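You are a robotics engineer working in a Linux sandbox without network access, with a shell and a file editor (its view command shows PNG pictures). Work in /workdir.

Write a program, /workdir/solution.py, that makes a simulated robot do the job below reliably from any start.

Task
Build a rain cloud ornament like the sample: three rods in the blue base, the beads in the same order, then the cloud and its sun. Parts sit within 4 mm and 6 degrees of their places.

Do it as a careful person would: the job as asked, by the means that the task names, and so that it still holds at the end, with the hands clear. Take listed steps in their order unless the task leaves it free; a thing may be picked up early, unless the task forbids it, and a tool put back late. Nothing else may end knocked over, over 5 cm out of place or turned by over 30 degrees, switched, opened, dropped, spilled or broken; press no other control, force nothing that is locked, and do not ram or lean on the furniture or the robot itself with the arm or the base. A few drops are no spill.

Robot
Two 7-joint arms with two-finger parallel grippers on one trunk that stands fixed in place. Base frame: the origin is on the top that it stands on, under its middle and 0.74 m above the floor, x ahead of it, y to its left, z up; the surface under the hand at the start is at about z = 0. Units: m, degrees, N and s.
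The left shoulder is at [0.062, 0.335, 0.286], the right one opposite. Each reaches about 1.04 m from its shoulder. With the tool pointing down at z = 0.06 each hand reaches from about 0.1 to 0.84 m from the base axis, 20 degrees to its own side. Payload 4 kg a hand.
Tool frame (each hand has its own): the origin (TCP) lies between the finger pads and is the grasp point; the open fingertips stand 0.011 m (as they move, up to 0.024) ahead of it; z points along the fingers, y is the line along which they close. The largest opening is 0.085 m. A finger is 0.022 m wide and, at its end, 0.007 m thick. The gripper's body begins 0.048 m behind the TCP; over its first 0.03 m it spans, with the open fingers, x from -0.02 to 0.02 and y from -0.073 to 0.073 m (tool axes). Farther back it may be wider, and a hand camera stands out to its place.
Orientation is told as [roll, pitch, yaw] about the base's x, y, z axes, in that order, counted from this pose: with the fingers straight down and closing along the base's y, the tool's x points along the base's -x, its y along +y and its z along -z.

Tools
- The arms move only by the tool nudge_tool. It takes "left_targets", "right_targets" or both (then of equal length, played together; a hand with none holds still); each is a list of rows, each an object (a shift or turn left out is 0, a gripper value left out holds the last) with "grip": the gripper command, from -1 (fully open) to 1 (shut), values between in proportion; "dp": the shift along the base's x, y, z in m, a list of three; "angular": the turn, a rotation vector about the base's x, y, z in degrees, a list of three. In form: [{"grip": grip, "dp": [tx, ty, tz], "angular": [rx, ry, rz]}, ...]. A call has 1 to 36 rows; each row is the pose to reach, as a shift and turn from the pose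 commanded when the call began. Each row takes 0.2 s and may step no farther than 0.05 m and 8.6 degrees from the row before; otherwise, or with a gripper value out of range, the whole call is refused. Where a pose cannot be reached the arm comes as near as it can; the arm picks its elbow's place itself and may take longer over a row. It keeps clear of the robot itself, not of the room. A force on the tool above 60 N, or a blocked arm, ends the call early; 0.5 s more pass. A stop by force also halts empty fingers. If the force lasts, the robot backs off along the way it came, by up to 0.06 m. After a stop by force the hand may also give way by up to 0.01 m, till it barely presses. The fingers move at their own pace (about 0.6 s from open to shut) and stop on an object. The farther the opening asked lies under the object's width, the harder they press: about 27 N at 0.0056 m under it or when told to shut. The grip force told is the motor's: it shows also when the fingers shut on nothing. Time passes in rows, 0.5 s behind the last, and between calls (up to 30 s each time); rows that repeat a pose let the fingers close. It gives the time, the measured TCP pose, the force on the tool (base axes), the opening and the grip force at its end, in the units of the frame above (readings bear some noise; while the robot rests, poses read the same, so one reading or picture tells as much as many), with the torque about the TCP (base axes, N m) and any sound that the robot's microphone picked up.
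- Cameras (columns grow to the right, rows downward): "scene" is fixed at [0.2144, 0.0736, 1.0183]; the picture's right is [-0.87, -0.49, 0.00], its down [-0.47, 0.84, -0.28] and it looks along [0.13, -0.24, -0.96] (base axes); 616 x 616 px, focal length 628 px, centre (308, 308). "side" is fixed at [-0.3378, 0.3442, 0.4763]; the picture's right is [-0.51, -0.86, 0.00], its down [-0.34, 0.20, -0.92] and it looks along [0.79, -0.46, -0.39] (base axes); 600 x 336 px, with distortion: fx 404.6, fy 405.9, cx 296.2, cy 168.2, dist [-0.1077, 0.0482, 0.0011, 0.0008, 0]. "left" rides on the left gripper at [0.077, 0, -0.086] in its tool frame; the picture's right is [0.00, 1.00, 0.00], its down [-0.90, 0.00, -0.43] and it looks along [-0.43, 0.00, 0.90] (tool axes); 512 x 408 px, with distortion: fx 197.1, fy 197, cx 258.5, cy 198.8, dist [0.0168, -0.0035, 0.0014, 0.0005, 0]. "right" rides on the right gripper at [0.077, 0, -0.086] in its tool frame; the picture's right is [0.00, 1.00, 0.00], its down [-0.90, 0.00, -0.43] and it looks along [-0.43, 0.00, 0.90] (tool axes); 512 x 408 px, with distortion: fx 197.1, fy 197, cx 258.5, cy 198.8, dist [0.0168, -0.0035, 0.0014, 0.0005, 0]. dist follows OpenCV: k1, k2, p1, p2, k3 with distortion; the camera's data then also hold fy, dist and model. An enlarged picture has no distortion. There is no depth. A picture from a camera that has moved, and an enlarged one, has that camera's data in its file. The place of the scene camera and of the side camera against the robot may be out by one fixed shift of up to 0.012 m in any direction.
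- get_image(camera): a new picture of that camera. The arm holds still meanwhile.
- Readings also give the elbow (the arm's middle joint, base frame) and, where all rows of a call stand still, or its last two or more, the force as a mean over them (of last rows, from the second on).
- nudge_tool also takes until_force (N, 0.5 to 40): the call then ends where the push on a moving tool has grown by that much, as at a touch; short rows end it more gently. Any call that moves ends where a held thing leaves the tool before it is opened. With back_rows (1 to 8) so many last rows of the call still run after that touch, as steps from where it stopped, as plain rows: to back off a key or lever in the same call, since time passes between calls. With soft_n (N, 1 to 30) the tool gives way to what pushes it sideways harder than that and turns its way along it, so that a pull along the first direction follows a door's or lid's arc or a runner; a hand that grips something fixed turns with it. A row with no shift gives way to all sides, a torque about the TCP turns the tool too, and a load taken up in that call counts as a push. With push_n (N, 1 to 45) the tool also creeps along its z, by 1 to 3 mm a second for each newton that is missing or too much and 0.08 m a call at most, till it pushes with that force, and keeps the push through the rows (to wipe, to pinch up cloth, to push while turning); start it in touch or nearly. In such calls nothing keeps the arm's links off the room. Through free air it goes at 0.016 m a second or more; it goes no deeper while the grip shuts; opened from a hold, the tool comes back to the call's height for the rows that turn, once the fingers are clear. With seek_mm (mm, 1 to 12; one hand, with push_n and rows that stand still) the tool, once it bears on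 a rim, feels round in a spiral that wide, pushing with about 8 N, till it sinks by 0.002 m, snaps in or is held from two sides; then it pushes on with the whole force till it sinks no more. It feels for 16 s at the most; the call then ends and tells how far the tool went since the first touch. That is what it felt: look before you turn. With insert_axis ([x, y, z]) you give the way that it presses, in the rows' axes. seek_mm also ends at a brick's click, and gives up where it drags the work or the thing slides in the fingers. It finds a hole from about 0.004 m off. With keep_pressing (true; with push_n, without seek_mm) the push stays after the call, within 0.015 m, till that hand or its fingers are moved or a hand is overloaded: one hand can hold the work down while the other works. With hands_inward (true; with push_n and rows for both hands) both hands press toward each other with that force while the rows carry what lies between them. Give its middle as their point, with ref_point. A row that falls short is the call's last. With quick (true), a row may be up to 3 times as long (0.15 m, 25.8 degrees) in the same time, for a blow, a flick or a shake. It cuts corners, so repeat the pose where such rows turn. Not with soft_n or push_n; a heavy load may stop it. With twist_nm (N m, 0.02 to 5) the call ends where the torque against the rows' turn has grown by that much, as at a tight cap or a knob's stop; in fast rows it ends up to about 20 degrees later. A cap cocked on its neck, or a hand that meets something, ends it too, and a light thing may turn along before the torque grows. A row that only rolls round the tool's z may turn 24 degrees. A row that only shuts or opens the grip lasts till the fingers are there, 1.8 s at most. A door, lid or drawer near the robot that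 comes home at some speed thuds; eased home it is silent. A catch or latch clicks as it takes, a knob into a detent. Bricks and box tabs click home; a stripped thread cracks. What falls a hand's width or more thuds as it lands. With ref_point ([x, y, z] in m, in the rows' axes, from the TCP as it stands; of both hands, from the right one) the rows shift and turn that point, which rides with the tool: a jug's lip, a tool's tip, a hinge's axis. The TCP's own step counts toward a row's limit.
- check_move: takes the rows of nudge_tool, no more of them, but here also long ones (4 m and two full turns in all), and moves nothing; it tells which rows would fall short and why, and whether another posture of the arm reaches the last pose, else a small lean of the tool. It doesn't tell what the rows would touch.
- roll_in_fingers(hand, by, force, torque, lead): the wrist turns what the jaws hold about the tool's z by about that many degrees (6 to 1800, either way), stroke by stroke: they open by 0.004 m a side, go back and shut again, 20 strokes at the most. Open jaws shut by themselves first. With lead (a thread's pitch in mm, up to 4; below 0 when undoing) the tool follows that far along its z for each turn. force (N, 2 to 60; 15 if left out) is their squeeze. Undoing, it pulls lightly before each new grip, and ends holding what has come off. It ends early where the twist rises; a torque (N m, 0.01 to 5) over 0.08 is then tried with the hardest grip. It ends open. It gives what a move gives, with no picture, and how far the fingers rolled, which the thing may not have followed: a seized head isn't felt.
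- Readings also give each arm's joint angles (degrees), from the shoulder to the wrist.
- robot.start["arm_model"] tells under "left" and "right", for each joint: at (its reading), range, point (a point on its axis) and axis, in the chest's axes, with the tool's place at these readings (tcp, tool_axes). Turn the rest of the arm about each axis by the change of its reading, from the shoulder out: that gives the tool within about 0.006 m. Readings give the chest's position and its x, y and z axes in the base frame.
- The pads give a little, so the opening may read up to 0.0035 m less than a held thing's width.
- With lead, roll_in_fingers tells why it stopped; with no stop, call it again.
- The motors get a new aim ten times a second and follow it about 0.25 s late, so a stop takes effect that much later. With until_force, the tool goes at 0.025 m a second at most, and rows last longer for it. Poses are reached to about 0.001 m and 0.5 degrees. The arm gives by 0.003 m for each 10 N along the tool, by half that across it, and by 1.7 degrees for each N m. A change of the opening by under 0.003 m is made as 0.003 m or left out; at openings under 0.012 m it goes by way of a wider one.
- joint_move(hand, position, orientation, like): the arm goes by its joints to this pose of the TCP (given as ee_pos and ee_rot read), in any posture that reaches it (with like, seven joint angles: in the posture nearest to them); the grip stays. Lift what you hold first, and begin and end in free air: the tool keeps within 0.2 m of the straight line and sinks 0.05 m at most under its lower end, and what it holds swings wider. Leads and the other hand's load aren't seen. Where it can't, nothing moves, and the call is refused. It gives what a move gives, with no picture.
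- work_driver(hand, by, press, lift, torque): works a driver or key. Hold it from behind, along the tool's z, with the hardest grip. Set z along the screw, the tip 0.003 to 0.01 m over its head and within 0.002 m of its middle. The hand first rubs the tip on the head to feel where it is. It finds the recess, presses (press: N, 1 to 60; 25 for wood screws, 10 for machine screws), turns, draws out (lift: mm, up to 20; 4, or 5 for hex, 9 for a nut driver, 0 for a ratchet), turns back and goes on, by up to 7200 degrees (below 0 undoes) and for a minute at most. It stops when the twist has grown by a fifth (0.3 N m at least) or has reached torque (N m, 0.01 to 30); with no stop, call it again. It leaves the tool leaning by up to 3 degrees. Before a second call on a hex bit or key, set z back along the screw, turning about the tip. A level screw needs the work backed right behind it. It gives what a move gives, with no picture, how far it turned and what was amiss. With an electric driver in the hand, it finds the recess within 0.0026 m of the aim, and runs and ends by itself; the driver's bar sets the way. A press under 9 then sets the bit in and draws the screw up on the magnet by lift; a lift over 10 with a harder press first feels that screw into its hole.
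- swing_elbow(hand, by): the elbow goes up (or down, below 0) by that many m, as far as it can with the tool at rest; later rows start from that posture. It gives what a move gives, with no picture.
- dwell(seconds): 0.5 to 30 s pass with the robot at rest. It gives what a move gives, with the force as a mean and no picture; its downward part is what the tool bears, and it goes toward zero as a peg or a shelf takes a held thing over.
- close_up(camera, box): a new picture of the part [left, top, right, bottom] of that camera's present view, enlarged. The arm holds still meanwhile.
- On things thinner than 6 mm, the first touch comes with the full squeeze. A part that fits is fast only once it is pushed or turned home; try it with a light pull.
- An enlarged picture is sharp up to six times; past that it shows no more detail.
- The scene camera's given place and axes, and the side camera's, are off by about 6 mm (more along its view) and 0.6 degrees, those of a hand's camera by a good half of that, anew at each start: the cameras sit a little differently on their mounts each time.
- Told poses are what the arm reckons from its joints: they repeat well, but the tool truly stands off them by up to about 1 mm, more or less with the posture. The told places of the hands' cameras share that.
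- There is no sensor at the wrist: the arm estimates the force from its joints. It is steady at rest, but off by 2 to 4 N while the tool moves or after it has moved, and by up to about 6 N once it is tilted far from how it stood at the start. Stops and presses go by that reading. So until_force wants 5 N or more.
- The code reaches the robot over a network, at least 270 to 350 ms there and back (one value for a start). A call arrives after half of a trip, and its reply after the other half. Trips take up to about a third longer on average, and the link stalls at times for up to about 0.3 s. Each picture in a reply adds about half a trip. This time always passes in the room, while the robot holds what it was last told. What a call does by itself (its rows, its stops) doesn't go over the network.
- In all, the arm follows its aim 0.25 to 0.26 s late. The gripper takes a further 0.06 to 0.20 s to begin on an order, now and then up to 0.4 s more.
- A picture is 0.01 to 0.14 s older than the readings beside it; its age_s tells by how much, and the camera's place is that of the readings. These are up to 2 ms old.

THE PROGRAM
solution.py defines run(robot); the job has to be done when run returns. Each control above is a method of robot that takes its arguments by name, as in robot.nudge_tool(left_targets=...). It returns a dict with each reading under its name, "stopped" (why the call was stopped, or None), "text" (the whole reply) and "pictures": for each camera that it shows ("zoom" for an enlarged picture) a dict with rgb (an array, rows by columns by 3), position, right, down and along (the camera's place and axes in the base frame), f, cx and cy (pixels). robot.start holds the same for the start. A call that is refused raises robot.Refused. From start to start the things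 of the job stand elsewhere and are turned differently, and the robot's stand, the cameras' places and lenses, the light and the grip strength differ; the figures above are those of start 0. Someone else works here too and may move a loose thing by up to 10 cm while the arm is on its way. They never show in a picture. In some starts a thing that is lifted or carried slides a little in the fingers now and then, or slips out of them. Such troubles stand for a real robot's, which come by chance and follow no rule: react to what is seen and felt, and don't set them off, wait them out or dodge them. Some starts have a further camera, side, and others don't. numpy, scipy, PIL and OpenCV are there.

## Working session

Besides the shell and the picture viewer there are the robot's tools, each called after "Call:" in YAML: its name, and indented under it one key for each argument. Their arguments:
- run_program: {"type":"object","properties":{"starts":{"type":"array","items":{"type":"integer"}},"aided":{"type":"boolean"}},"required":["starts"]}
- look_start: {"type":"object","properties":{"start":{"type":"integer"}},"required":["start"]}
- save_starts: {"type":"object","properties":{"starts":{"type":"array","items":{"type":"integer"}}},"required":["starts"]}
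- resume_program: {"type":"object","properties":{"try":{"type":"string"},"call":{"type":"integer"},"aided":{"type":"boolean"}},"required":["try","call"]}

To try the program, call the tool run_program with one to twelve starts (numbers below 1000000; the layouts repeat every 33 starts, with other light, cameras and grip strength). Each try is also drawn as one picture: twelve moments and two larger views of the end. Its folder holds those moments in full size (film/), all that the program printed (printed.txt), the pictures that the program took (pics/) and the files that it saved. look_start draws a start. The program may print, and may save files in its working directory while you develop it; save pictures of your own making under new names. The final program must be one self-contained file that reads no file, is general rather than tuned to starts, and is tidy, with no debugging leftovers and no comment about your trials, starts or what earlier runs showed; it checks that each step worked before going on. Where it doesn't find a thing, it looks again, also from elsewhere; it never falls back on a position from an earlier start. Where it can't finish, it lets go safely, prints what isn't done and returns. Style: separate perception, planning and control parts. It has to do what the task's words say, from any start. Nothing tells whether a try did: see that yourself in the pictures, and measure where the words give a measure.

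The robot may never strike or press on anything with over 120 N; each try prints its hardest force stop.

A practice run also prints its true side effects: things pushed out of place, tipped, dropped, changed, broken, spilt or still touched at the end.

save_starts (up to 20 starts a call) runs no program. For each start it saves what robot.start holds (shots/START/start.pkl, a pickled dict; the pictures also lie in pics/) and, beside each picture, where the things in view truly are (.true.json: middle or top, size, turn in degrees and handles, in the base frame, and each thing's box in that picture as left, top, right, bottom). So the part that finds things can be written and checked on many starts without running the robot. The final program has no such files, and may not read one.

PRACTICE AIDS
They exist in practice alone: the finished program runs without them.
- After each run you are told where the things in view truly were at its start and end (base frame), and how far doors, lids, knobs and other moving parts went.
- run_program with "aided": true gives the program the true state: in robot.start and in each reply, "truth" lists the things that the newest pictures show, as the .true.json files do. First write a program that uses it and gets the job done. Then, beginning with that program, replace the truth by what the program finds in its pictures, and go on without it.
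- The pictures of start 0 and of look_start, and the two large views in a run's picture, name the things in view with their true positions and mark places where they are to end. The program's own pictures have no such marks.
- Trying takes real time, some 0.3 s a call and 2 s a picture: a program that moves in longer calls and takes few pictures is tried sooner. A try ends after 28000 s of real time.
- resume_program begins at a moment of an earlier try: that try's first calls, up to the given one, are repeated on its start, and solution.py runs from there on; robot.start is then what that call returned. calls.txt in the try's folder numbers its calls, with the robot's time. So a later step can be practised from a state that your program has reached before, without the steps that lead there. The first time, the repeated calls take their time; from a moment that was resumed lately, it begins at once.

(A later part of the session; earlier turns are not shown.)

```bash
cd /workdir && ls -la . src dev && cat build.sh && wc -l src/* && cat src/00_head.py src/05_shapes.py src/06_models.py
```

```text
.:
total 152
drwxr-xr-x 10 agent agent   4096 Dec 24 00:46 .
drwxr-xr-x 22 root  root    4096 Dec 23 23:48 ..
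drwxr-xr-x  2 agent agent   4096 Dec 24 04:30 __pycache__
-rwxr-xr-x  1 agent agent    293 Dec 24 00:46 build.sh
drwxr-xr-x  2 agent agent   4096 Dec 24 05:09 dev
drwxr-xr-x  2 agent agent   4096 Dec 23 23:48 pics
drwxr-xr-x 72 agent agent   4096 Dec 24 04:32 runs
drwxr-xr-x 35 agent agent   4096 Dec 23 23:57 shots
-rw-r--r--  1 agent agent 109432 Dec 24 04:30 solution.py
drwxr-xr-x  2 agent agent   4096 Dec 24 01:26 src
drwxr-xr-x  3 agent agent   4096 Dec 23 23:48 start0
drwxr-xr-x  2 agent agent   4096 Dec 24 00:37 view

dev:
total 152
drwxr-xr-x  2 agent agent 4096 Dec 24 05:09 .
drwxr-xr-x 10 agent agent 4096 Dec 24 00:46 ..
-rw-r--r--  1 agent agent 3102 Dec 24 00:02 base.py
-rw-r--r--  1 agent agent 4350 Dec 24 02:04 data.py
-rw-r--r--  1 agent agent  416 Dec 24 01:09 ed.py
-rw-r--r--  1 agent agent  889 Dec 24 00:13 fing.pkl
-rw-r--r--  1 agent agent 2954 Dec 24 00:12 fing.py
-rw-r--r--  1 agent agent 1134 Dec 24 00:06 grid.py
-rw-r--r--  1 agent agent 8538 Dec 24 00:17 job_aided.py
-rw-r--r--  1 agent agent 2806 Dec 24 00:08 job_calib.py
-rw-r--r--  1 agent agent 1493 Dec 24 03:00 job_drop.py
-rw-r--r--  1 agent agent 1327 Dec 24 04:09 job_slip.py
-rw-r--r--  1 agent agent  626 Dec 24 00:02 k0.py
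-rw-r--r--  1 agent agent 1165 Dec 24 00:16 lay.py
-rw-r--r--  1 agent agent 3786 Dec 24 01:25 mock.py
-rw-r--r--  1 agent agent  603 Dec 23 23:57 mont.py
-rw-r--r--  1 agent agent 1621 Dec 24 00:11 mv.pkl
-rw-r--r--  1 agent agent 2029 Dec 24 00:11 mv.py
-rw-r--r--  1 agent agent 1001 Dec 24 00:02 rect.py
-rw-r--r--  1 agent agent 1147 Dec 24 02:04 rep.py
-rw-r--r--  1 agent agent 2963 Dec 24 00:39 sf1.py
-rw-r--r--  1 agent agent 2645 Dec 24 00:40 sf2.py
-rw-r--r--  1 agent agent 1305 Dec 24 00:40 shapefit.py
-rw-r--r--  1 agent agent  887 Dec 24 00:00 sheet.py
-rw-r--r--  1 agent agent  269 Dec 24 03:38 slips.sh
-rw-r--r--  1 agent agent 1078 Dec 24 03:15 t_fallen.py
-rw-r--r--  1 agent agent  961 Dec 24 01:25 t_held.py
-rw-r--r--  1 agent agent 1246 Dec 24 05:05 t_open.py
-rw-r--r--  1 agent agent 1150 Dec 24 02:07 t_phantom.py
-rw-r--r--  1 agent agent 1142 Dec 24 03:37 t_pin.py
-rw-r--r--  1 agent agent 1695 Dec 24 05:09 t_rod.py
-rw-r--r--  1 agent agent 2574 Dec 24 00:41 t_scene.py
-rw-r--r--  1 agent agent 1133 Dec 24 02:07 t_tone.py
-rw-r--r--  1 agent agent  963 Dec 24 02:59 why.py
-rw-r--r--  1 agent agent 1459 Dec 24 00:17 wrap.py

src:
total 128
drwxr-xr-x  2 agent agent  4096 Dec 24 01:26 .
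drwxr-xr-x 10 agent agent  4096 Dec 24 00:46 ..
-rw-r--r--  1 agent agent  5304 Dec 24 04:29 00_head.py
-rw-r--r--  1 agent agent  3494 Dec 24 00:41 05_shapes.py
-rw-r--r--  1 agent agent  2639 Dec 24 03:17 06_models.py
-rw-r--r--  1 agent agent 11717 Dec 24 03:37 10_fit.py
-rw-r--r--  1 agent agent 17474 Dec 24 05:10 12_scene.py
-rw-r--r--  1 agent agent 23714 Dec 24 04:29 20_planning.py
-rw-r--r--  1 agent agent 11191 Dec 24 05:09 30_control.py
-rw-r--r--  1 agent agent 33903 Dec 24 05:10 40_job.py
#!/bin/bash
# build.sh dev [extra files] | final
cd /workdir
if [ "$1" = final ]; then cat src/*.py | grep -v '# DEV$' > solution.py
else shift; cat src/*.py "$@" dev/wrap.py > solution.py; fi
python -m py_compile solution.py && (python -m pyflakes solution.py 2>/dev/null; wc -l solution.py)
   152 src/00_head.py
    89 src/05_shapes.py
    44 src/06_models.py
   236 src/10_fit.py
   326 src/12_scene.py
   476 src/20_planning.py
   213 src/30_control.py
   600 src/40_job.py
  2136 total
"""Builds the rain cloud ornament after its sample: rods, beads, cloud and sun."""
import contextlib
import copy
import itertools
from collections import Counter
from dataclasses import dataclass

import cv2
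import numpy as np
from scipy import ndimage
from scipy.spatial.transform import Rotation

# ======================================================================================
# Geometry and the shapes of the parts (metres, degrees; a pose is a 4 x 4 matrix)
# ======================================================================================

MM = 0.001
UP = np.array([0.0, 0.0, 1.0])


def shift(x=0.0, y=0.0, z=0.0):
    pose = np.eye(4)
    pose[:3, 3] = x, y, z
    return pose


def turn(x=0.0, y=0.0, z=0.0):
    """The pose turned by this rotation vector."""
    pose = np.eye(4)
    pose[:3, :3] = cv2.Rodrigues(np.radians([x, y, z]).astype(float))[0]
    return pose


def place(pose, points):
    """Points of a frame, told in the frame in which its pose is given."""
    return np.asarray(points, float) @ pose[:3, :3].T + pose[:3, 3]


def inverse(pose):
    return np.linalg.inv(pose)


def length(vectors):
    return np.linalg.norm(vectors, axis=-1)


def unit(vectors):
    return vectors / np.maximum(length(vectors), 1e-12)[..., None]


def bearing(vector):
    return np.degrees(np.arctan2(vector[1], vector[0]))


def angle_between(a, b):
    return np.degrees(np.arccos(np.clip(unit(a) @ unit(b), -1, 1)))


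def turn_between(start, end):
    """The rotation vector, in the outer frame, that leads from one pose to the other."""
    return Rotation.from_matrix(end[:3, :3] @ start[:3, :3].T).as_rotvec(degrees=True)


def raised(pose, height):
    return shift(z=height) @ pose


def swung(pose, point, spin):
    """A pose turned about a point by a rotation vector, both told in the outer frame."""
    return shift(*point) @ turn(*spin) @ shift(*-point) @ pose


def straight_line(start, end, step=0.04, turn_step=7.5):
    """Evenly spaced poses after start, up to and including end."""
    way, spin = end[:3, 3] - start[:3, 3], turn_between(start, end)
    count = int(max(length(way) / step, length(spin) / turn_step)) + 1
    return [shift(*(way * part)) @ swung(start, start[:3, 3], spin * part) for part in np.arange(1, count + 1) / count]


TOOL_DOWN = turn(y=180)
MOUNT = shift(0.0768, 0, -0.0864) @ turn(y=-25.48) @ turn(z=90)  # a hand's camera in its tool frame

# Every part's frame has its origin in the middle of its foot, z up and x along its length.
# The lettered front of the base looks along -y, and the cloud's slot is at its +x end.
BASE_SIZE = np.array([150, 72, 30]) * MM
HOLES = np.array([[-42, 0, 30], [0, 0, 30], [42, 0, 30]]) * MM
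HOLE_DEPTH = 24 * MM
ROD_LENGTH = 132 * MM
BEAD_HEIGHT = 27 * MM
BEAD_BELLY = 9 * MM
POCKET_DEPTH = 16 * MM
SLOT = np.array([41.9, 0, 36.1]) * MM
SLOT_DEPTH = 14 * MM
ROD_TOP = BASE_SIZE[2] - HOLE_DEPTH + ROD_LENGTH
CLOUD_SEAT = shift(z=ROD_TOP - POCKET_DEPTH)
SUN_IN_CLOUD = shift(*SLOT) @ shift(z=-SLOT_DEPTH)
BASE_IN_SAMPLE = shift(z=40 * MM)
RODS_IN_HOLDER = [shift(x * MM, 50 * MM, 10 * MM) for x in (-55, -10, 35)]
SUN_IN_HOLDER = shift(55 * MM, 5 * MM, 10 * MM)


def bead_seat(rod, level):
    return shift(*HOLES[rod]) @ shift(z=level * BEAD_HEIGHT)


# How each part can rest on a flat surface, with its middle over the origin.
RESTS = {
    "bead": [shift(), shift(z=10.7 * MM) @ turn(y=109) @ shift(z=-12.5 * MM)],
    "cloud": [shift()] + [shift(z=7.4 * MM) @ turn(x=face) @ shift(z=-29 * MM) for face in (90, -90)],
    "rod": [shift(z=3 * MM) @ turn(y=90) @ shift(z=-ROD_LENGTH / 2)],
    "sun": [shift(z=3 * MM) @ turn(x=90) @ shift(z=-39 * MM), shift()],
}
# A fallen sun may also stay on its rim, or lean on something with its head or either side.
ODD_RESTS = {"sun": [shift(z=height * MM) @ tilt @ shift(z=-39 * MM) for height, tilt in (
    (19, turn(y=71)), (22, turn(x=50)), (10, turn(y=30) @ turn(x=90)), (10, turn(y=-30) @ turn(x=90)))]}

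# Rounded boxes that enclose each kind of thing: middle, half sizes, rounding (mm).
SOLIDS = {
    "base": [((0, 0, 15), (75, 36, 15), 0)],
    "rod": [((0, 0, 66), (0, 0, 63), 3)],
    "bead": [((0, 0, 12.5), (0, 0, 3.5), 12.5)],
    "cloud": [((0, 0, 18), (72.5, 7.5, 18), 0), ((-29, 0, 45), (22, 7.5, 13), 0), ((6, 0, 41), (18, 7.5, 10), 0)],
    "sun": [((0, 0, 39), (19, 3, 19), 0), ((0, 0, 10), (7, 3, 10), 0)],
    "holder": [((0, 0, 12.5), (85, 65, 12.5), 0), ((-10, 50, 20), (65, 12.5, 20), 0)],
    "board": [((0, 0, 6), (75, 75, 6), 0)] + [((x, y, 14), (0, 0, 4), 2.5)
                                              for x in (-48, 0, 48) for y in (-48, 0, 48)],
    "sample": [((0, 0, 20), (90, 50, 20), 0), ((0, 0, 55), (75, 36, 15), 2), ((0, 0, 157), (70, 10, 85), 6)],
}


@dataclass(eq=False)
class Thing:
    kind: str
    pose: np.ndarray
    colour: str = ""
    seat: np.ndarray = None  # its pose in the base's frame, once it is part of the ornament

    @property
    def middle(self):
        return place(self.pose, np.array(SOLIDS[self.kind][0][0]) * MM)

    @property
    def lean(self):
        return angle_between(self.pose[:3, 2], UP)

    def __str__(self):
        return f"{self.colour} {self.kind}".strip()


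class Setback(Exception):
    """A step did not work out; the scene has to be looked at afresh."""



@dataclass
class Shape:
    """What a thing shows to a camera.

    An edge row holds a point, the edge's direction and the normals of the two faces that meet
    there; creases are the edges that show even where they are not on the outline. A wall row
    holds a corner and two sides of a face that may hide edges.
    """
    edges: np.ndarray
    creases: np.ndarray
    walls: np.ndarray

    def __add__(self, other):
        return Shape(np.r_[self.edges, other.edges], np.r_[self.creases, other.creases],
                     np.r_[self.walls, other.walls])

    def at(self, pose):
        edges, walls = self.edges @ pose[:3, :3].T, self.walls @ pose[:3, :3].T
        edges[:, 0] += pose[:3, 3]
        walls[:, 0] += pose[:3, 3]
        return Shape(edges, self.creases, walls)

    def between(self, low, high):
        """Only the edges between two heights."""
        kept = (self.edges[:, 0, 2] > low) & (self.edges[:, 0, 2] < high)
        return Shape(self.edges[kept], self.creases[kept], self.walls)


def edge_rows(starts, ends, normals, other_normals, spacing):
    rows = []
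    for start, end, *faces in zip(*(np.reshape(a, (-1, 3)) for a in (starts, ends, normals, other_normals))):
        count = max(1, round(length(end - start) / spacing))
        rows += [((start + (end - start) * (k + 0.5) / count) * MM, unit(end - start), *faces) for k in range(count)]
    return np.array(rows)


def skin(rings, spacing):
    """The closed surface over anticlockwise rings of points (mm), from the lowest ring up."""
    onward = np.roll(rings, -1, axis=1)
    sides = unit(np.cross((onward - rings)[:-1], np.diff(rings, axis=0)))
    cap = np.broadcast_to(UP, sides[:1].shape)
    edges = np.r_[edge_rows(rings, onward, np.r_[-cap, sides], np.r_[sides, cap], spacing),
                  edge_rows(rings[:-1], rings[1:], np.roll(sides, 1, axis=1), sides, spacing)]
    return Shape(edges, (edges[:, 2] * edges[:, 3]).sum(axis=1) < 0.75, np.empty((0, 3, 3)))


def prism(outline, low, high, spacing):
    rings = np.array([np.c_[outline, np.full(len(outline), z)] for z in (low, high)], float)
    shape = skin(rings, spacing)
    shape.walls = np.stack([rings[0], np.roll(rings[0], -1, axis=0) - rings[0], rings[1] - rings[0]], axis=1) * MM
    return shape


def plate(outline, thickness, spacing):
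    """A cut-out that stands upright in the x-z plane."""
    return prism(outline, -thickness / 2, thickness / 2, spacing).at(turn(x=90))


def lathe(profile, sides, spacing):
    return skin(np.array([np.c_[circle(0, 0, r, sides), np.full(sides, z)] for z, r in profile]), spacing)


def wire(points, spacing, facing=(1, 0, 0)):
    """Edges from point to point (mm) that show from one side."""
    normals = np.broadcast_to(facing, points[1:].shape)
    edges = edge_rows(points[:-1], points[1:], normals, normals, spacing)
    return Shape(edges, np.ones(len(edges), bool), np.empty((0, 3, 3)))


def rim(outline, height, spacing):
    """The edge of an opening in a top face."""
    return wire(np.c_[np.r_[outline, outline[:1]], np.full(len(outline) + 1, height)], spacing, UP)


def arc(x, y, radius, start, end, count):
    angles = np.radians(np.linspace(start, end, count))
    return np.c_[x + radius * np.cos(angles), y + radius * np.sin(angles)]


def circle(x, y, radius, sides):
    return arc(x, y, radius, 0, 360 - 360 / sides, sides)


def rectangle(left, right, near, far):
    return np.array([(left, near), (right, near), (right, far), (left, far)])


def finger_shape():
    """The pads of the wide open fingers and the ridge of the palm, in the tool frame."""
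    pad = plate(np.vstack([[(-11.9, -26.1), (12.5, -26.1)], arc(3.4, 2.8, 9.1, 0, 90, 6),
                           arc(-2.8, 2.8, 9.1, 90, 180, 6)]), 5.1, 1.5)
    ridge = np.array([(10.65, y, -49.1 if y else -51.2) for y in (-14.7, -7.4, 0, 7.4, 14.7)])
    return pad.at(shift(y=45.7 * MM)) + pad.at(shift(y=-45.7 * MM)) + wire(ridge, 1)


def make_shapes():
    corners = [(65, 26, 0), (-65, 26, 90), (-65, -26, 180), (65, -26, 270)]
    block = prism(np.vstack([arc(x, y, 10, start, start + 90, 4) for x, y, start in corners]), 0, 30, 4)
    rod = lathe([(0, 1.25), (2.7, 3), (129.3, 3), (132, 1.25)], 16, 2.5)
    rod_ends = rod.between(-1, 4 * MM) + rod.between(ROD_LENGTH - 4 * MM, 1)
    bead = lathe([(0, 8.4), (3.6, 11.1), (8.9, 12.5), (14.6, 11.8), (21.7, 8.7), (27, 5.45)], 24, 2.5)
    bead.creases &= bead.edges[:, 0, 2] > MM
    cloud = plate(np.vstack([arc(55.7, 18.05, 18.05, -90, 90, 19), arc(5.5, 30.4, 20.9, 16, 120, 12),
                             arc(-28.6, 33.85, 24.4, 31, 170, 16), arc(-55.8, 17.15, 17.15, 81, 270, 19)]), 14.7, 3)
    star = np.where(np.arange(21) % 2, 15.6, 21)[:, None] * arc(0, 0, 1, -60, 240, 21) + (0, 39)
    taper = np.array([np.c_[rectangle(-x, x, -y, y), np.full(4, z)] for x, y, z in ((6, 2, 0), (7, 3, 2.5))])
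    sun = plate(np.vstack([[(7, 2.5), (7, 22.4)], star, [(-7, 22.4), (-7, 2.5)]]), 6, 1.5) + skin(taper, 1.5)
    slot = rim(rectangle(-7.2, 7.2, -3.1, 3.1), 0, 1).at(shift(*SLOT))
    return {
        "fingers": finger_shape(),
        "base": sum((rim(circle(x, 0, 3.2, 12), 29.2, 4) for x in HOLES[:, 0] / MM), block),
        "rod": rod + rod_ends,
        "rod tip": rod.between(ROD_LENGTH - 20 * MM, 1),
        "rod ends": rod_ends,
        "bead": bead + rim(circle(0, 0, 3.5, 16), 27, 2) + rim(circle(0, 0, 3.5, 16), -1, 2).at(turn(x=180)),
        "cloud": cloud + slot,
        "sun": sun,
        "sun head": sun.between(SLOT_DEPTH + 3 * MM, 1),
        "board": prism(rectangle(-75, 75, -75, 75), 0, 12, 6),
        "holder": (prism(rectangle(-85, 85, -37.3, 65), 0, 24.8, 6) + prism(rectangle(-85, 85, -65, -52.3), 0, 24.8, 6)
                   + prism(rectangle(-75, 55, 38, 62), 24.8, 40, 4)).between(0.001, 1),
        "sample": prism(rectangle(-90, 90, -50, 50), 0, 40, 6) + (block + cloud.at(CLOUD_SEAT)).at(BASE_IN_SAMPLE),
    }


SHAPES = make_shapes()
HEADS = {"rod": "rod tip", "sun": "sun head"}  # what is looked for of a part that stands in a hole


def outline_points(kind, pose):
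    return place(pose, SHAPES[kind].edges[::3, 0])
```

```bash
cd /workdir && cat src/10_fit.py
```

```text
# ======================================================================================
# Perception
# ======================================================================================


@dataclass
class Camera:
    """What has been learnt about a hand's camera: its seat on the hand and its colour cast."""
    mount: np.ndarray
    cast: np.ndarray


def sample_at(image, pixels):
    """The image's values at pixels (rows x columns x 2); zero outside it."""
    pixels = np.clip(pixels, -9, 9999).astype(np.float32)
    return cv2.remap(image, pixels, None, cv2.INTER_LINEAR, borderMode=cv2.BORDER_CONSTANT)


def in_the_open(eye, points, balls):
    """Which points have none of the balls (x, y, z, radius) between them and an eye."""
    rays, middles = points - eye, balls[:, :3] - eye
    along = unit(rays) @ middles.T
    hit = length(middles) ** 2 - along ** 2 < balls[:, 3] ** 2
    return ~(hit & (along > 0) & (along < length(rays)[:, None])).any(axis=1)


class View:
    """An enlarged picture from a hand's camera, with its edges and colours worked out."""

    def __init__(self, picture, camera, opening, tcp):
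        told = np.eye(4)
        told[:3] = np.transpose([picture[key] for key in ("right", "down", "along", "position")])
        told[:3, :3] = Rotation.from_matrix(told[:3, :3]).as_matrix()
        self.tool, self.camera = told @ inverse(MOUNT), camera
        self.tool[:3, 3] = tcp
        self.focal, self.centre = picture["f"], np.array([picture["cx"], picture["cy"]]) - 0.5
        self.rgb = cv2.GaussianBlur(np.float32(picture["rgb"]), (0, 0), 0.9)
        self.size = np.array(self.rgb.shape[1::-1])
        self.screens = finger_balls(opening)  # what hides things from this view, in the tool frame
        self._find_edges(self.rgb)

    def _find_edges(self, image):
        """Keeps each pixel's contrast and the direction across it, the latter at twice its angle."""
        dx, dy = (cv2.Sobel(image, -1, *order, scale=1 / 8) for order in ((1, 0), (0, 1)))
        xx, yy, xy = (dx * dx).mean(axis=2), (dy * dy).mean(axis=2), (dx * dy).mean(axis=2)
        self.contrast = np.sqrt(xx + yy)
        noise = 2 * np.median(self.contrast) + 0.5
        self.grain = np.dstack([xx - yy, 2 * xy]) / (xx + yy + noise ** 2)[..., None]
        angle = np.arctan2(2 * xy, xx - yy) / 2
        across, pixels = np.dstack([np.cos(angle), np.sin(angle)]), np.dstack(np.indices(angle.shape)[::-1])
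        beside = np.maximum(sample_at(self.contrast, pixels + across), sample_at(self.contrast, pixels - across))
        self.crests = (self.contrast >= beside) & (self.contrast > noise)
        self._spread = None, None

    def spread_edges(self, blur):
        """The directions of the edges, spread over about so many pixels."""
        blur = 1.3 ** round(np.log(max(blur, 1)) / np.log(1.3))
        if self._spread[0] != blur:
            field = cv2.GaussianBlur(self.grain * self.crests[..., None], (0, 0), blur) * np.float32(2.5 * blur)
            self._spread = blur, field / np.maximum(length(field), 1)[..., None]
        return self._spread[1]

    @property
    def pose(self):
        return self.tool @ self.camera.mount

    def project(self, points):
        local = place(inverse(self.pose), points)
        return self.centre + self.focal * local[..., :2] / np.maximum(local[..., 2:], 1e-4)

    def scale(self, point):
        """Pixels per metre at a point."""
        return self.focal / max(place(inverse(self.pose), point)[2], 0.02)

    def frames(self, points, margin=4):
        pixels = self.project(points)
        return ((pixels > margin) & (pixels < self.size - 1 - margin)).all(axis=-1)

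    def shows(self, points):
        """Which points are in the picture and not hidden."""
        return self.frames(points) & in_the_open(self.camera.mount[:3, 3], place(inverse(self.tool), points), self.screens)

    def past(self, things):
        """The same view, with these things also hiding what is behind them."""
        view = copy.copy(self)
        for thing in things:
            balls = thing_balls(thing.kind, inverse(self.tool) @ thing.pose)
            near = self.frames(place(self.tool, balls[:, :3]), -0.02 * self.scale(thing.middle))
            view.screens = np.r_[view.screens, balls[near]]
        return view

    def without_edges(self, things):
        """The same view, with the edges of these things left out of its coarse searches."""
        kept = np.uint8(self.crests)
        for thing in things:
            for pixel in self.project(place(thing.pose, visible_edges(SHAPES[thing.kind], thing.pose, self)[0])):
                cv2.circle(kept, np.int32(np.rint(pixel)), int(3 * MM * self.scale(thing.middle)) + 1, 0, -1)
        view = copy.copy(self)
        view.crests, view._spread = kept > 0, (None, None)
        return view

    def by_tint(self):
        """The same view with the edges of its yellowness, which brass has but not its gleam and shadow."""
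        tones = np.log(self.rgb + 8) - np.float32(self.camera.cast)
        view = copy.copy(self)
        view._find_edges(200 * np.clip(tones[..., :2] - tones[..., 2:], 0, 0.8))
        return view

    def tones(self, points):
        """Logarithms of red, green and blue at points (rows x columns x 3), free of colour cast."""
        return np.log(sample_at(self.rgb, self.project(points)) + 8) - self.camera.cast


def visible_edges(shape, pose, view):
    """The points and directions of the edges that a view shows of a shape at a pose."""
    points, directions, one, other = shape.edges.transpose(1, 0, 2)
    sight = unit(place(inverse(pose), view.pose[:3, 3]) - points)
    facing = np.array([(one * sight).sum(axis=1), (other * sight).sum(axis=1)])
    outline = (facing.max(axis=0) > 0) & (facing.min(axis=0) <= 0)
    seen = np.flatnonzero(outline | shape.creases & (facing.min(axis=0) > 0.1))
    seen = seen[view.shows(place(pose, points[seen]))]
    corners, first, second = shape.walls.transpose(1, 0, 2)
    normals = np.cross(first, second)
    offsets = points[seen, None] - corners
    reach = -(offsets * normals).sum(axis=2) / (sight[seen] @ normals.T + 1e-15)
    hits = offsets + reach[..., None] * sight[seen, None]
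    within = [np.abs((hits * side).sum(axis=2) / length(side) ** 2 - 0.5) < 0.5 for side in (first, second)]
    seen = seen[~((reach > 0.5 * MM) & within[0] & within[1]).any(axis=1)]
    return points[seen], directions[seen]


def drawn(view, pose, points, directions):
    """Edges as a view pictures them: pixels, normals, and the normals at twice their angle."""
    pixels = view.project(place(pose, points))
    along = unit(view.project(place(pose, points + directions * 1e-4)) - pixels)
    x, y = -along[:, 1], along[:, 0]
    return pixels, np.c_[x, y], np.c_[x * x - y * y, 2 * x * y]


def nearest_edges(view, pixels, normals, doubled, reach):
    """How far along each normal the picture has a matching edge, and how clear that is (0 to 1)."""
    steps = np.arange(-np.ceil(reach) - 1, np.ceil(reach) + 2)
    line = pixels[:, None] + steps[:, None] * normals[:, None]
    contrast = sample_at(view.contrast, line)
    clear = np.clip((sample_at(view.grain, line) * doubled[:, None]).sum(axis=2) * 2 - 0.7, 0, 1)[:, 1:-1]
    before, here, after = contrast[:, :-2], contrast[:, 1:-1], contrast[:, 2:]
    clear *= (here >= before) & (here > after)
    offsets = steps[1:-1] + np.clip(0.5 * (after - before) / np.maximum(2 * here - before - after, 1e-6), -1, 1)
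    best = np.arange(len(pixels)), (clear * here ** 0.4 * np.exp(-1.5 * (offsets / reach) ** 2)).argmax(axis=1)
    return offsets[best], clear[best]


@dataclass
class Match:
    """A fitted pose, the share of the shape's edges that were found there, and how many were sought."""
    pose: np.ndarray
    quality: float = 0.0
    count: int = 0


def best_first(matches):
    """The matches that are worth a closer look."""
    return sorted((match for match in matches if match.quality > 0.42), key=lambda match: -match.quality)


@dataclass
class Freedom:
    """How far a pose is likely to be off: shifts (mm) and turns (degrees) in the axes of a frame."""
    shifts: tuple
    turns: tuple
    frame: np.ndarray = None  # without one, the base's axes at the middle of the shape


RESTING = Freedom((50, 50, 1), (0.2, 0.2, 20))
FALLEN = Freedom((50, 50, 15), (12, 12, 20))


def best_offset(shape, pose, views, offsets, step):
    """The score of the shift, among offsets about step apart, at which a shape's edges fit best."""
    scores, count = np.zeros(len(offsets)), 0
    for view in views:
        points, directions = visible_edges(shape, pose, view)
        if len(points):
            sparse = slice(None, None, len(points) // 150 + 1)
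            doubled = drawn(view, pose, points[sparse], directions[sparse])[2]
            field = view.spread_edges(0.7 * step * view.scale(pose[:3, 3]))
            found = sample_at(field, view.project(place(pose, points[sparse]) + offsets[:, None]))
            scores += (found * doubled).sum(axis=2).mean(axis=1) * len(points)
            count += len(points)
    return scores.max() / (count + 10), offsets[scores.argmax()]


def refine(shape, guess, views, freedom, offset=(0, 0, 0), slack=2 * MM):
    """Draws a shape, from a guess shifted by offset, onto the edges within slack of it."""
    frame = shift(*place(guess, shape.edges[:, 0].mean(axis=0))) if freedom.frame is None else freedom.frame
    spread = np.r_[np.multiply(freedom.shifts, MM), freedom.turns]
    change = np.r_[offset @ frame[:3, :3], 0, 0, 0] / spread
    local = inverse(frame) @ guess

    def posed(amounts):
        return frame @ shift(*(amounts * spread)[:3]) @ turn(*(amounts * spread)[3:]) @ local

    for narrowing in (1, 1, 0.7, 0.5, 0.3, 0.15, 0, 0):
        pose, nudged = posed(change), [posed(change + nudge) for nudge in np.eye(6) * 1e-4]
        stiffness, pull, found = np.eye(6), -change, []
        for view in views:
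            points, directions = visible_edges(shape, pose, view)
            if not len(points):
                continue
            scale = view.scale(place(pose, points.mean(axis=0)))
            reach = 1.5 + scale * (0.2 * MM + slack * narrowing)
            pixels, normals, doubled = drawn(view, pose, points, directions)
            misses, clear = nearest_edges(view, pixels, normals, doubled, reach)
            slopes = ((view.project([place(p, points) for p in nudged]) - pixels) * normals).sum(axis=2) / 1e-4
            weights = clear / (1 + (2.5 * misses / reach) ** 2) * min(1, 80 / len(points)) * (2 / reach)
            stiffness, pull = stiffness + (slopes * weights) @ slopes.T, pull + slopes @ (weights * misses)
            found += list(clear * np.exp(-(misses / reach * 1.3) ** 4))
        change = change + np.linalg.solve(stiffness, pull)
    return Match(posed(change), np.sum(found) / (len(found) + 5), len(found))


def grid(reach, step, axes=np.eye(3)[:2]):
    """Offsets about step apart along some axes, out to reach (one value, or one for each axis)."""
    spans = [np.arange(-round(r / step), round(r / step) + 1) * step for r in np.broadcast_to(reach, len(axes))]
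    return np.array(list(itertools.product(*spans))) @ axes


def locate(shape, guesses, views, freedom, reach, step, axes=np.eye(3)[:2]):
    """The best match of a shape within reach of any of the guessed poses."""
    offsets = grid(reach, step, axes)
    tries = sorted(((*best_offset(shape, guess, views, offsets, step), guess) for guess in guesses),
                   key=lambda attempt: -attempt[0])
    return max((refine(shape, guess, views, freedom, offset, step) for _, offset, guess in tries[:4]),
               key=lambda match: match.quality)
```

```bash
cd /workdir && cat src/12_scene.py
```

```text
def colours(tones):
    """Which of these tones are blue, teal, warm (like wood), yellow (brass and sun) or plain grey."""
    red, green, blue = np.moveaxis(tones, -1, 0)
    cool = np.maximum(green, blue) - red > 0.27
    return {"blue": cool & (blue - green > 0.1), "teal": cool & (blue - green <= 0.1),
            "warm": red - blue > 0.19, "yellow": green - blue - 1.5 * np.abs(red - green) > 0.19,
            "grey": ~cool & (red - blue < 0.1) & (red < np.log(245))}


def colour_cast(views, known):
    """The tint of the grey table, as the commonest near-grey tint at known points of it."""
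    tones = np.vstack([view.tones(known[None])[0, view.frames(known)] + view.camera.cast for view in views])
    tints = tones - tones[:, 1:2]
    warmth = tints[:, 0] - tints[:, 2]
    cast = np.zeros(3)
    for window in (0.35, 0.2, 0.12, 0.08, 0.06):
        cast = np.median(tints[np.abs(warmth - (cast[0] - cast[2])) < window], axis=0)
    return cast


CELL = 4 * MM
PLAN = np.dstack(np.meshgrid(np.arange(-0.32, 1.0, CELL), np.arange(-1.0, 0.9, CELL), 0.0))


def plan_share(views, colour, height):
    """For each cell of the table plan at a height, the share of its views that see this colour."""
    votes, seen = np.zeros((2, *PLAN.shape[:2]), np.float32)
    for view in views:
        framed = view.frames(PLAN + height * UP, 1)
        votes += framed & colours(view.tones(PLAN + height * UP))[colour]
        seen += framed
    return votes / np.maximum(seen, 1)


def open_table(view, known):
    """Points that span the grey area in a view that joins known points of the table with no edge between."""
    tones = cv2.GaussianBlur(np.log(view.rgb + 8), (0, 0), 1.2) - view.camera.cast
    steps = cv2.morphologyEx(tones, cv2.MORPH_GRADIENT, np.ones((5, 5))).max(axis=2)
    even = steps < max(0.06, 2.5 * np.median(steps))
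    grey = colours(cv2.blur(tones, (7, 7)))["grey"]
    regions = np.float32(ndimage.label(ndimage.binary_erosion(even & grey, iterations=4))[0])
    seeds = np.bincount(np.int32(sample_at(regions, view.project(known[None]))[0]))
    table = np.isin(sample_at(regions, view.project(PLAN)), np.flatnonzero(seeds[1:] > 20) + 1)
    margin = 0.035
    core = ndimage.distance_transform_edt(table) * CELL > margin
    if not core.any():
        return np.empty((0, 2))
    return (cv2.convexHull(np.float32(PLAN[core][:, :2])) + circle(0, 0, margin + 2 * CELL, 24)).reshape(-1, 2)


def outline(points):
    """The sides of the convex area around points, each as its normal and distance."""
    corners = cv2.approxPolyDP(cv2.convexHull(np.float32(points)), 0.004, True)[:, 0]
    normals = unit(np.roll(corners, -1, axis=0) - corners)[:, ::-1] * [1, -1]
    return np.c_[normals, (normals * corners).sum(axis=1)]


def peaks(scores, floor, spacing):
    """The cells of the local maxima above a floor, best first."""
    cells = np.argwhere((scores > floor) & (scores >= ndimage.maximum_filter(scores, 2 * spacing + 1)))
    kept = []
    for cell in sorted(map(tuple, cells), key=lambda cell: -scores[cell]):
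        if all(np.abs(np.subtract(cell, other)).max() > spacing for other in kept):
            kept.append(cell)
    return kept


def patches(share, half_sizes):
    """The likeliest poses on the table of a rectangle that stands out in a plan of one colour."""
    span = int(length(np.array(half_sizes)) / CELL) + 5
    offsets = np.dstack(np.meshgrid(*[np.arange(-span, span + 1) * CELL] * 2))
    yaws, scores = np.arange(0, 180, 7.5), []
    for yaw in yaws:
        beyond = (np.abs(offsets @ turn(z=yaw)[:2, :2]) - half_sizes).max(axis=2)
        inside, around = beyond <= 0, (beyond > CELL) & (beyond < 4 * CELL)
        scores.append(cv2.filter2D(share, -1, inside / inside.sum() - around / around.sum()))
    best = np.argmax(scores, axis=0)
    return [shift(*PLAN[cell]) @ turn(z=yaws[best[cell]]) for cell in peaks(np.max(scores, axis=0), 0.2, 6)[:30]]


def bead_colour(pose, views):
    """The colour that most of a bead's flanks show."""
    votes = {"white": 0.0, "blue": 0.0, "teal": 0.0}
    middle = place(pose, (0, 0, 13 * MM))
    for view in views:
        ring = middle + circle(0, 0, 6 * MM, 16) @ view.pose[:3, :2].T
        seen = colours(view.tones(ring[None])[0])
        seen["white"] = ~seen["blue"] & ~seen["teal"]
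        for colour in votes:
            votes[colour] += (seen[colour] & view.shows(ring)).sum()
    return max(votes, key=votes.get)


def lettered_side(pose, views):
    """-1 or 1 for the long side of a base that bears the lettering; 0 where the views don't tell."""
    evidence = 0.0
    for side, view in itertools.product((-1, 1), views):
        face = place(pose, (grid((50, 5), 1, np.eye(3)[::2]) + (0, side * 36, 15)) * MM)
        squareness = side * unit(view.pose[:3, 3] - face.mean(axis=0)) @ pose[:3, 1]
        if squareness > 0.25 and view.shows(face).all():
            red = view.tones(face[None])[0, :, 0]
            low, high = np.percentile(red, (15, 85))
            evidence += side * squareness * np.clip((high - low - 0.4) / 0.15, -1, 1)
    return int(np.sign(evidence)) if abs(evidence) > 0.2 else 0


def locate_bead(centre, floor, views, reach, step):
    """The best match of a bead near a point, be it upright, upside down or on its side."""
    upright = shift(centre[0], centre[1], floor)
    inverted = upright @ shift(z=BEAD_HEIGHT) @ turn(x=180)
    lying = [upright @ turn(z=yaw) @ RESTS["bead"][1] for yaw in range(0, 360, 10)]
    standing = Freedom((50, 50, 1), (1, 1, 0.1))
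    matches = [locate(SHAPES["bead"], guesses, views, freedom, reach, step) for guesses, freedom in
               (([upright], standing), ([inverted], standing), (lying, Freedom((50, 50, 1), (4, 4, 20))))]
    return max(zip(matches, (0.04, -0.04, 0)), key=lambda pair: pair[0].quality + pair[1])[0]


def locate_fallen(kind, spot, view):
    """The best match of a part that rests in any way, or leans on something, in front of a spot."""
    reach, step, yaws = {"rod": (66, 3, range(0, 180, 4)), "cloud": (65, 5, range(0, 360, 10)),
                         "sun": (24, 1.5, range(0, 360, 8))}[kind]
    toward = (view.pose[:3, 3] - spot) * (1, 1, 0) / (view.pose[2, 3] - spot[2])
    matches = []
    for rest in RESTS[kind] + ODD_RESTS.get(kind, []):
        foot = shift(*(spot + toward * Thing(kind, rest).middle[2]))
        match = locate(SHAPES[kind], [foot @ turn(z=yaw) @ rest for yaw in yaws], [view], FALLEN, reach * MM, step * MM)
        core = thing_balls(kind, match.pose)[:, :3]
        fitting = view.frames(core) if kind == "cloud" else colours(view.tones(core[None]))["yellow"]
        match.quality *= min(1.2 if kind == "sun" else 1, 2.5 * fitting.mean())
        matches.append(match)
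    return max(matches, key=lambda match: match.quality)


def pin_down(kind, pose, views):
    """The exact match of a fallen part, from a rough pose and close views from two places."""
    def turned(axis, angles):
        return [swung(pose, Thing(kind, pose).middle, angle * axis) for angle in angles]

    shape, sight = SHAPES[kind], unit(Thing(kind, pose).middle - views[0].pose[:3, 3])
    guesses = turned(pose[:3, 1], range(0, 360, 5)) if kind == "sun" else turned(UP, np.arange(-15, 16, 1.5))
    pose = locate(shape, guesses, views[:1], FALLEN, 0.024, 1.2 * MM, views[0].tool[:3, :2].T).pose
    along = pose[:3, 0 if kind == "cloud" else 2]
    across = pose[:3, 0] if kind == "sun" else unit(np.cross(sight, along))
    pose = locate(shape, turned(across, range(-28, 29, 4)), views, FALLEN,
                  (0.04, 0.05 * (kind == "rod")), 1.2 * MM, np.array([sight, along])).pose
    return max((refine(shape, guess, views, FALLEN, (5 * depth * sight + 1.5 * slide * along) * MM, 1.5 * MM)
                for guess in turned(across, (-4, 0, 4)) for depth in (-1, 0, 1) for slide in (-1, 0, 1)),
               key=lambda match: match.quality)


def crosswise(load):
    """Whether a load is a rod held across the fingers, where the camera can't see it swing."""
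    return load.kind == "rod" and abs(load.pose[2, 2]) < 0.75


def locate_held(load, views):
    """The match, in the tool frame, of a held thing that may have slid or turned between the pads."""
    shape, slide, aside, swing, tips = {"bead": ("bead", 8, 5, 15, (-8, 0, 8)), "cloud": ("cloud", 12, 5, 10, (0,)),
                                        "rod": ("rod ends", 10, 0.3, 0.2 if crosswise(load) else 9, (0,)),
                                        "sun": ("sun", 12, 5, 10, (0,))}[load.kind]
    tool = views[-1].tool
    for view in views:
        view.tool = tool  # the load rides with the camera; only the background differs
    pivot = tool @ shift(*(load.middle + (0, 0, 0.012)) / 2) @ turn(y=bearing(-tool[2, [2, 0]]))  # its z points downhill
    guesses = [pivot @ shift(z=slide * 0.6 * MM) @ turn(tip, angle) @ inverse(pivot) @ tool @ load.pose
               for angle in np.linspace(-swing, swing, 27 // len(tips)) for tip in tips]
    squareness = 0.5 + max(tips) / 2
    freedom = Freedom((aside, 1, 20), (squareness, swing / 3, squareness), pivot)
    match = locate(SHAPES[shape], guesses, views, freedom, (aside * MM, slide * MM), 0.7 * MM, pivot[:3, [0, 2]].T)
    match.pose = inverse(tool) @ match.pose
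    return match


SUPPORTS = ("board", "holder", "base")


class Scene:
    """What is known of the table: its things, the robot's fixed parts and the room's outline."""

    # Colour, height and half sizes (mm) by which each large thing shows in the table plan.
    PATCHES = {"sample": ("blue", 60, (75, 36)), "base": ("blue", 22, (75, 36)), "holder": ("warm", 18, (85, 65)),
               "board": ("warm", 9, (75, 75)), "cloud": ("warm", 42, (62, 6))}
    COUNTS = {"sample": 1, "base": 1, "holder": 1, "board": 1, "cloud": 1, "sun": 1, "rod": 3, "bead": 9}

    def __init__(self, fixed, open_points):
        self.fixed, self.things, self.open_points = fixed, [], open_points

    def all(self, *kinds):
        return [thing for thing in self.things if thing.kind in kinds]

    def one(self, kind):
        return next(iter(self.all(kind)), None)

    def loose(self, kind, colour=None):
        return [thing for thing in self.all(kind) if thing.seat is None and colour in (None, thing.colour)]

    def near(self, point, kinds, distance):
        """The things of some kinds, but for fitted parts, within a distance of a point; nearest first."""
        gaps = {thing: Room(thing_solids([thing]), NO_WALLS).gaps(point[None, None], 0.0)[0]
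                for thing in self.all(*kinds) if thing.seat is None}
        return [thing for thing in sorted(gaps, key=gaps.get) if gaps[thing] < distance]

    def forget(self, thing):
        """Drops a thing, and what rests on it, from what is known."""
        riders = [part for part in self.all("bead", "rod", "sun") if part.seat is None
                  and thing in self.near(part.pose[:3, 3], SUPPORTS, 0.01)]
        self.things = [other for other in self.things if other is not thing and other not in riders]

    def add(self, thing):
        """Takes in a thing. Beads that were placed without knowing that it may bear them are dropped."""
        self.things.append(thing)
        for bead in self.loose("bead"):
            if thing in self.near(bead.middle, SUPPORTS, 0.012):
                self.forget(bead)
        self.update(thing, thing.pose)
        self.widen(place(thing.pose, SHAPES[thing.kind].edges[::5, 0])[:, :2])

    def update(self, thing, pose):
        """Moves a thing, and the parts fitted to it; a lying thing is kept from sinking into its floor."""
        thing.pose = pose
        if thing.lean > 45 and thing.kind != "bead":
            balls = thing_balls(thing.kind, pose)
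            thing.pose = raised(pose, np.clip((self.floor(balls[:, :3]) + balls[:, 3] - balls[:, 2]).max(), 0, 4 * MM))
        for part in self.things if thing.kind == "base" else ():
            if part.seat is not None:
                part.pose = pose @ part.seat

    def widen(self, points):
        self.open_points = cv2.convexHull(np.float32(np.r_[self.open_points, points]))[:, 0]

    def map_table(self, views):
        """Widens the open area by what these views show of the table."""
        for view in views * 2:
            self.widen(open_table(view, self.table_points()))

    def table_points(self):
        return PLAN[::3, ::3][self.on_table(PLAN[::3, ::3], -0.04)]

    def room(self, without=(), extra=(), leeway=0.0):
        """Walls are taken to rise wherever the open table ends, except at the robot's own back."""
        walls = outline(self.open_points)
        walls[:, 2] += leeway + 0.15 * (walls[:, 0] < -0.5)
        solids = thing_solids([thing for thing in self.things if thing not in without])
        return Room(self.fixed + solids + list(extra), walls)

    def floor(self, points):
        """The height of what a loose thing would rest on at each point."""
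        height = np.zeros(np.shape(points)[:-1])
        for pose, half, rounding in thing_solids(self.all(*SUPPORTS)):
            if not rounding:
                over = (np.abs(place(inverse(pose), points))[..., :2] < half[:2]).all(axis=-1)
                height = np.maximum(height, over * (pose[2, 3] + half[2]))
        return height

    def on_table(self, points, margin):
        sides = outline(self.open_points)
        return (points[..., :2] @ sides[:, :2].T < sides[:, 2] + margin).all(axis=-1)

    def in_sight(self, point, view, without=()):
        """Whether a point is in a view with nothing known in front of it."""
        sight = np.linspace(point, view.pose[:3, 3], 80)[None]
        return view.shows(point[None])[0] and self.room(without, leeway=1).gaps(sight, 0.0)[0] > 2 * MM

    def round_spots(self, views):
        """The middles of whatever looks like a bead and is nothing known, likeliest first."""
        cells = np.dstack(np.meshgrid(*[np.arange(PLAN[0, 0, k], PLAN[-1, -1, k], CELL / 2) for k in (0, 1)], 0.0))
        cells[..., 2] = self.floor(cells) + 12 * MM
        on_table, roundness = self.on_table(cells, 0.15), np.zeros(cells.shape[:2])
        for view in views:
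            framed = view.frames(cells) & on_table
            roundness[framed] = np.maximum(roundness[framed], ball_scores(view, cells[framed], 12.4 * MM))
        spots = [cells[cell] for cell in peaks(roundness, 0.42, 4)[:60]]
        return [spot for spot in spots if any(self.in_sight(spot, view) for view in views)]

    def large_spots(self, kind, views):
        """Rough matches for a large thing that stands on the table, best first."""
        colour, height, half_sizes = self.PATCHES[kind]
        spots = [patch for patch in patches(plan_share(views, colour, height * MM), np.multiply(half_sizes, MM))
                 if not self.near(patch[:3, 3], self.PATCHES, 5 * MM)
                 and any(self.in_sight(place(patch, (0, 0, height * MM)), view, self.fitted()) for view in views)]
        matches = [locate(SHAPES[kind], [spot @ turn(z=flip + yaw) for flip in (0, 180) for yaw in range(-9, 10, 3)],
                          views, RESTING, 0.021, 3 * MM) for spot in spots[:5]]
        return best_first(match for match in matches if not self.near(match.pose[:3, 3], self.PATCHES, 5 * MM))

    def fallen_spots(self, kind, views):
        """Rough matches, best first, for a fallen part: it is sought where edges of nothing known gather."""
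        cells, matches = PLAN + (self.floor(PLAN)[..., None] + 6 * MM) * UP, []
        for view in (view.without_edges(self.things) for view in views):
            marks = view.crests * np.minimum(view.contrast / 12, 1) ** 2
            if kind != "cloud":
                marks *= ndimage.binary_dilation(colours(np.log(view.rgb + 8) - view.camera.cast)["yellow"])
            density = sample_at(cv2.GaussianBlur(marks, (0, 0), 14), view.project(cells)) * self.on_table(cells, 0.0)
            spots = [cells[cell] for cell in peaks(density, 0.008, 9) if self.in_sight(cells[cell], view)]
            matches += [locate_fallen(kind, spot, view) for spot in spots[:3]]
        return best_first(match for match in matches if not self.near(Thing(kind, match.pose).middle, ["sample"], MM))

    def fitted(self):
        return [thing for thing in self.things if thing.seat is not None]


def ball_scores(view, centres, radius):
    """How well the outline of a ball at each centre lies on the edges of a view."""
    if not len(centres):
        return np.zeros(0)
    sight = unit(centres - view.pose[:3, 3])
    down = unit(np.cross(sight, view.pose[:3, 0]))
    right = np.cross(down, sight)
    field, scores = view.spread_edges(1.7), np.zeros(len(centres))
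    for x, y in circle(0, 0, 1, 14):
        pixels = np.clip(np.rint(view.project(centres + radius * (x * right + y * down))), 0, view.size - 1).astype(int)
        scores += field[pixels[:, 1], pixels[:, 0]] @ (x * x - y * y, 2 * x * y)
    return scores / 14


def calibrate(view):
    """Sets a camera's seat on its hand from a view of the open fingers; tells whether that worked."""
    camera = view.pose
    view.screens = view.screens[:0]
    guesses = [shift(*(camera[:3, 2] * depth)) @ view.tool for depth in np.arange(-14, 15, 2) * MM]
    match = locate(SHAPES["fingers"], guesses, [view], Freedom((5, 5, 7), (0.5, 0.5, 0.5), camera),
                   0.012, 0.8 * MM, camera[:3, :2].T)
    if match.quality > 0.6:
        view.camera.mount = inverse(match.pose) @ camera
    return match.quality > 0.6
```

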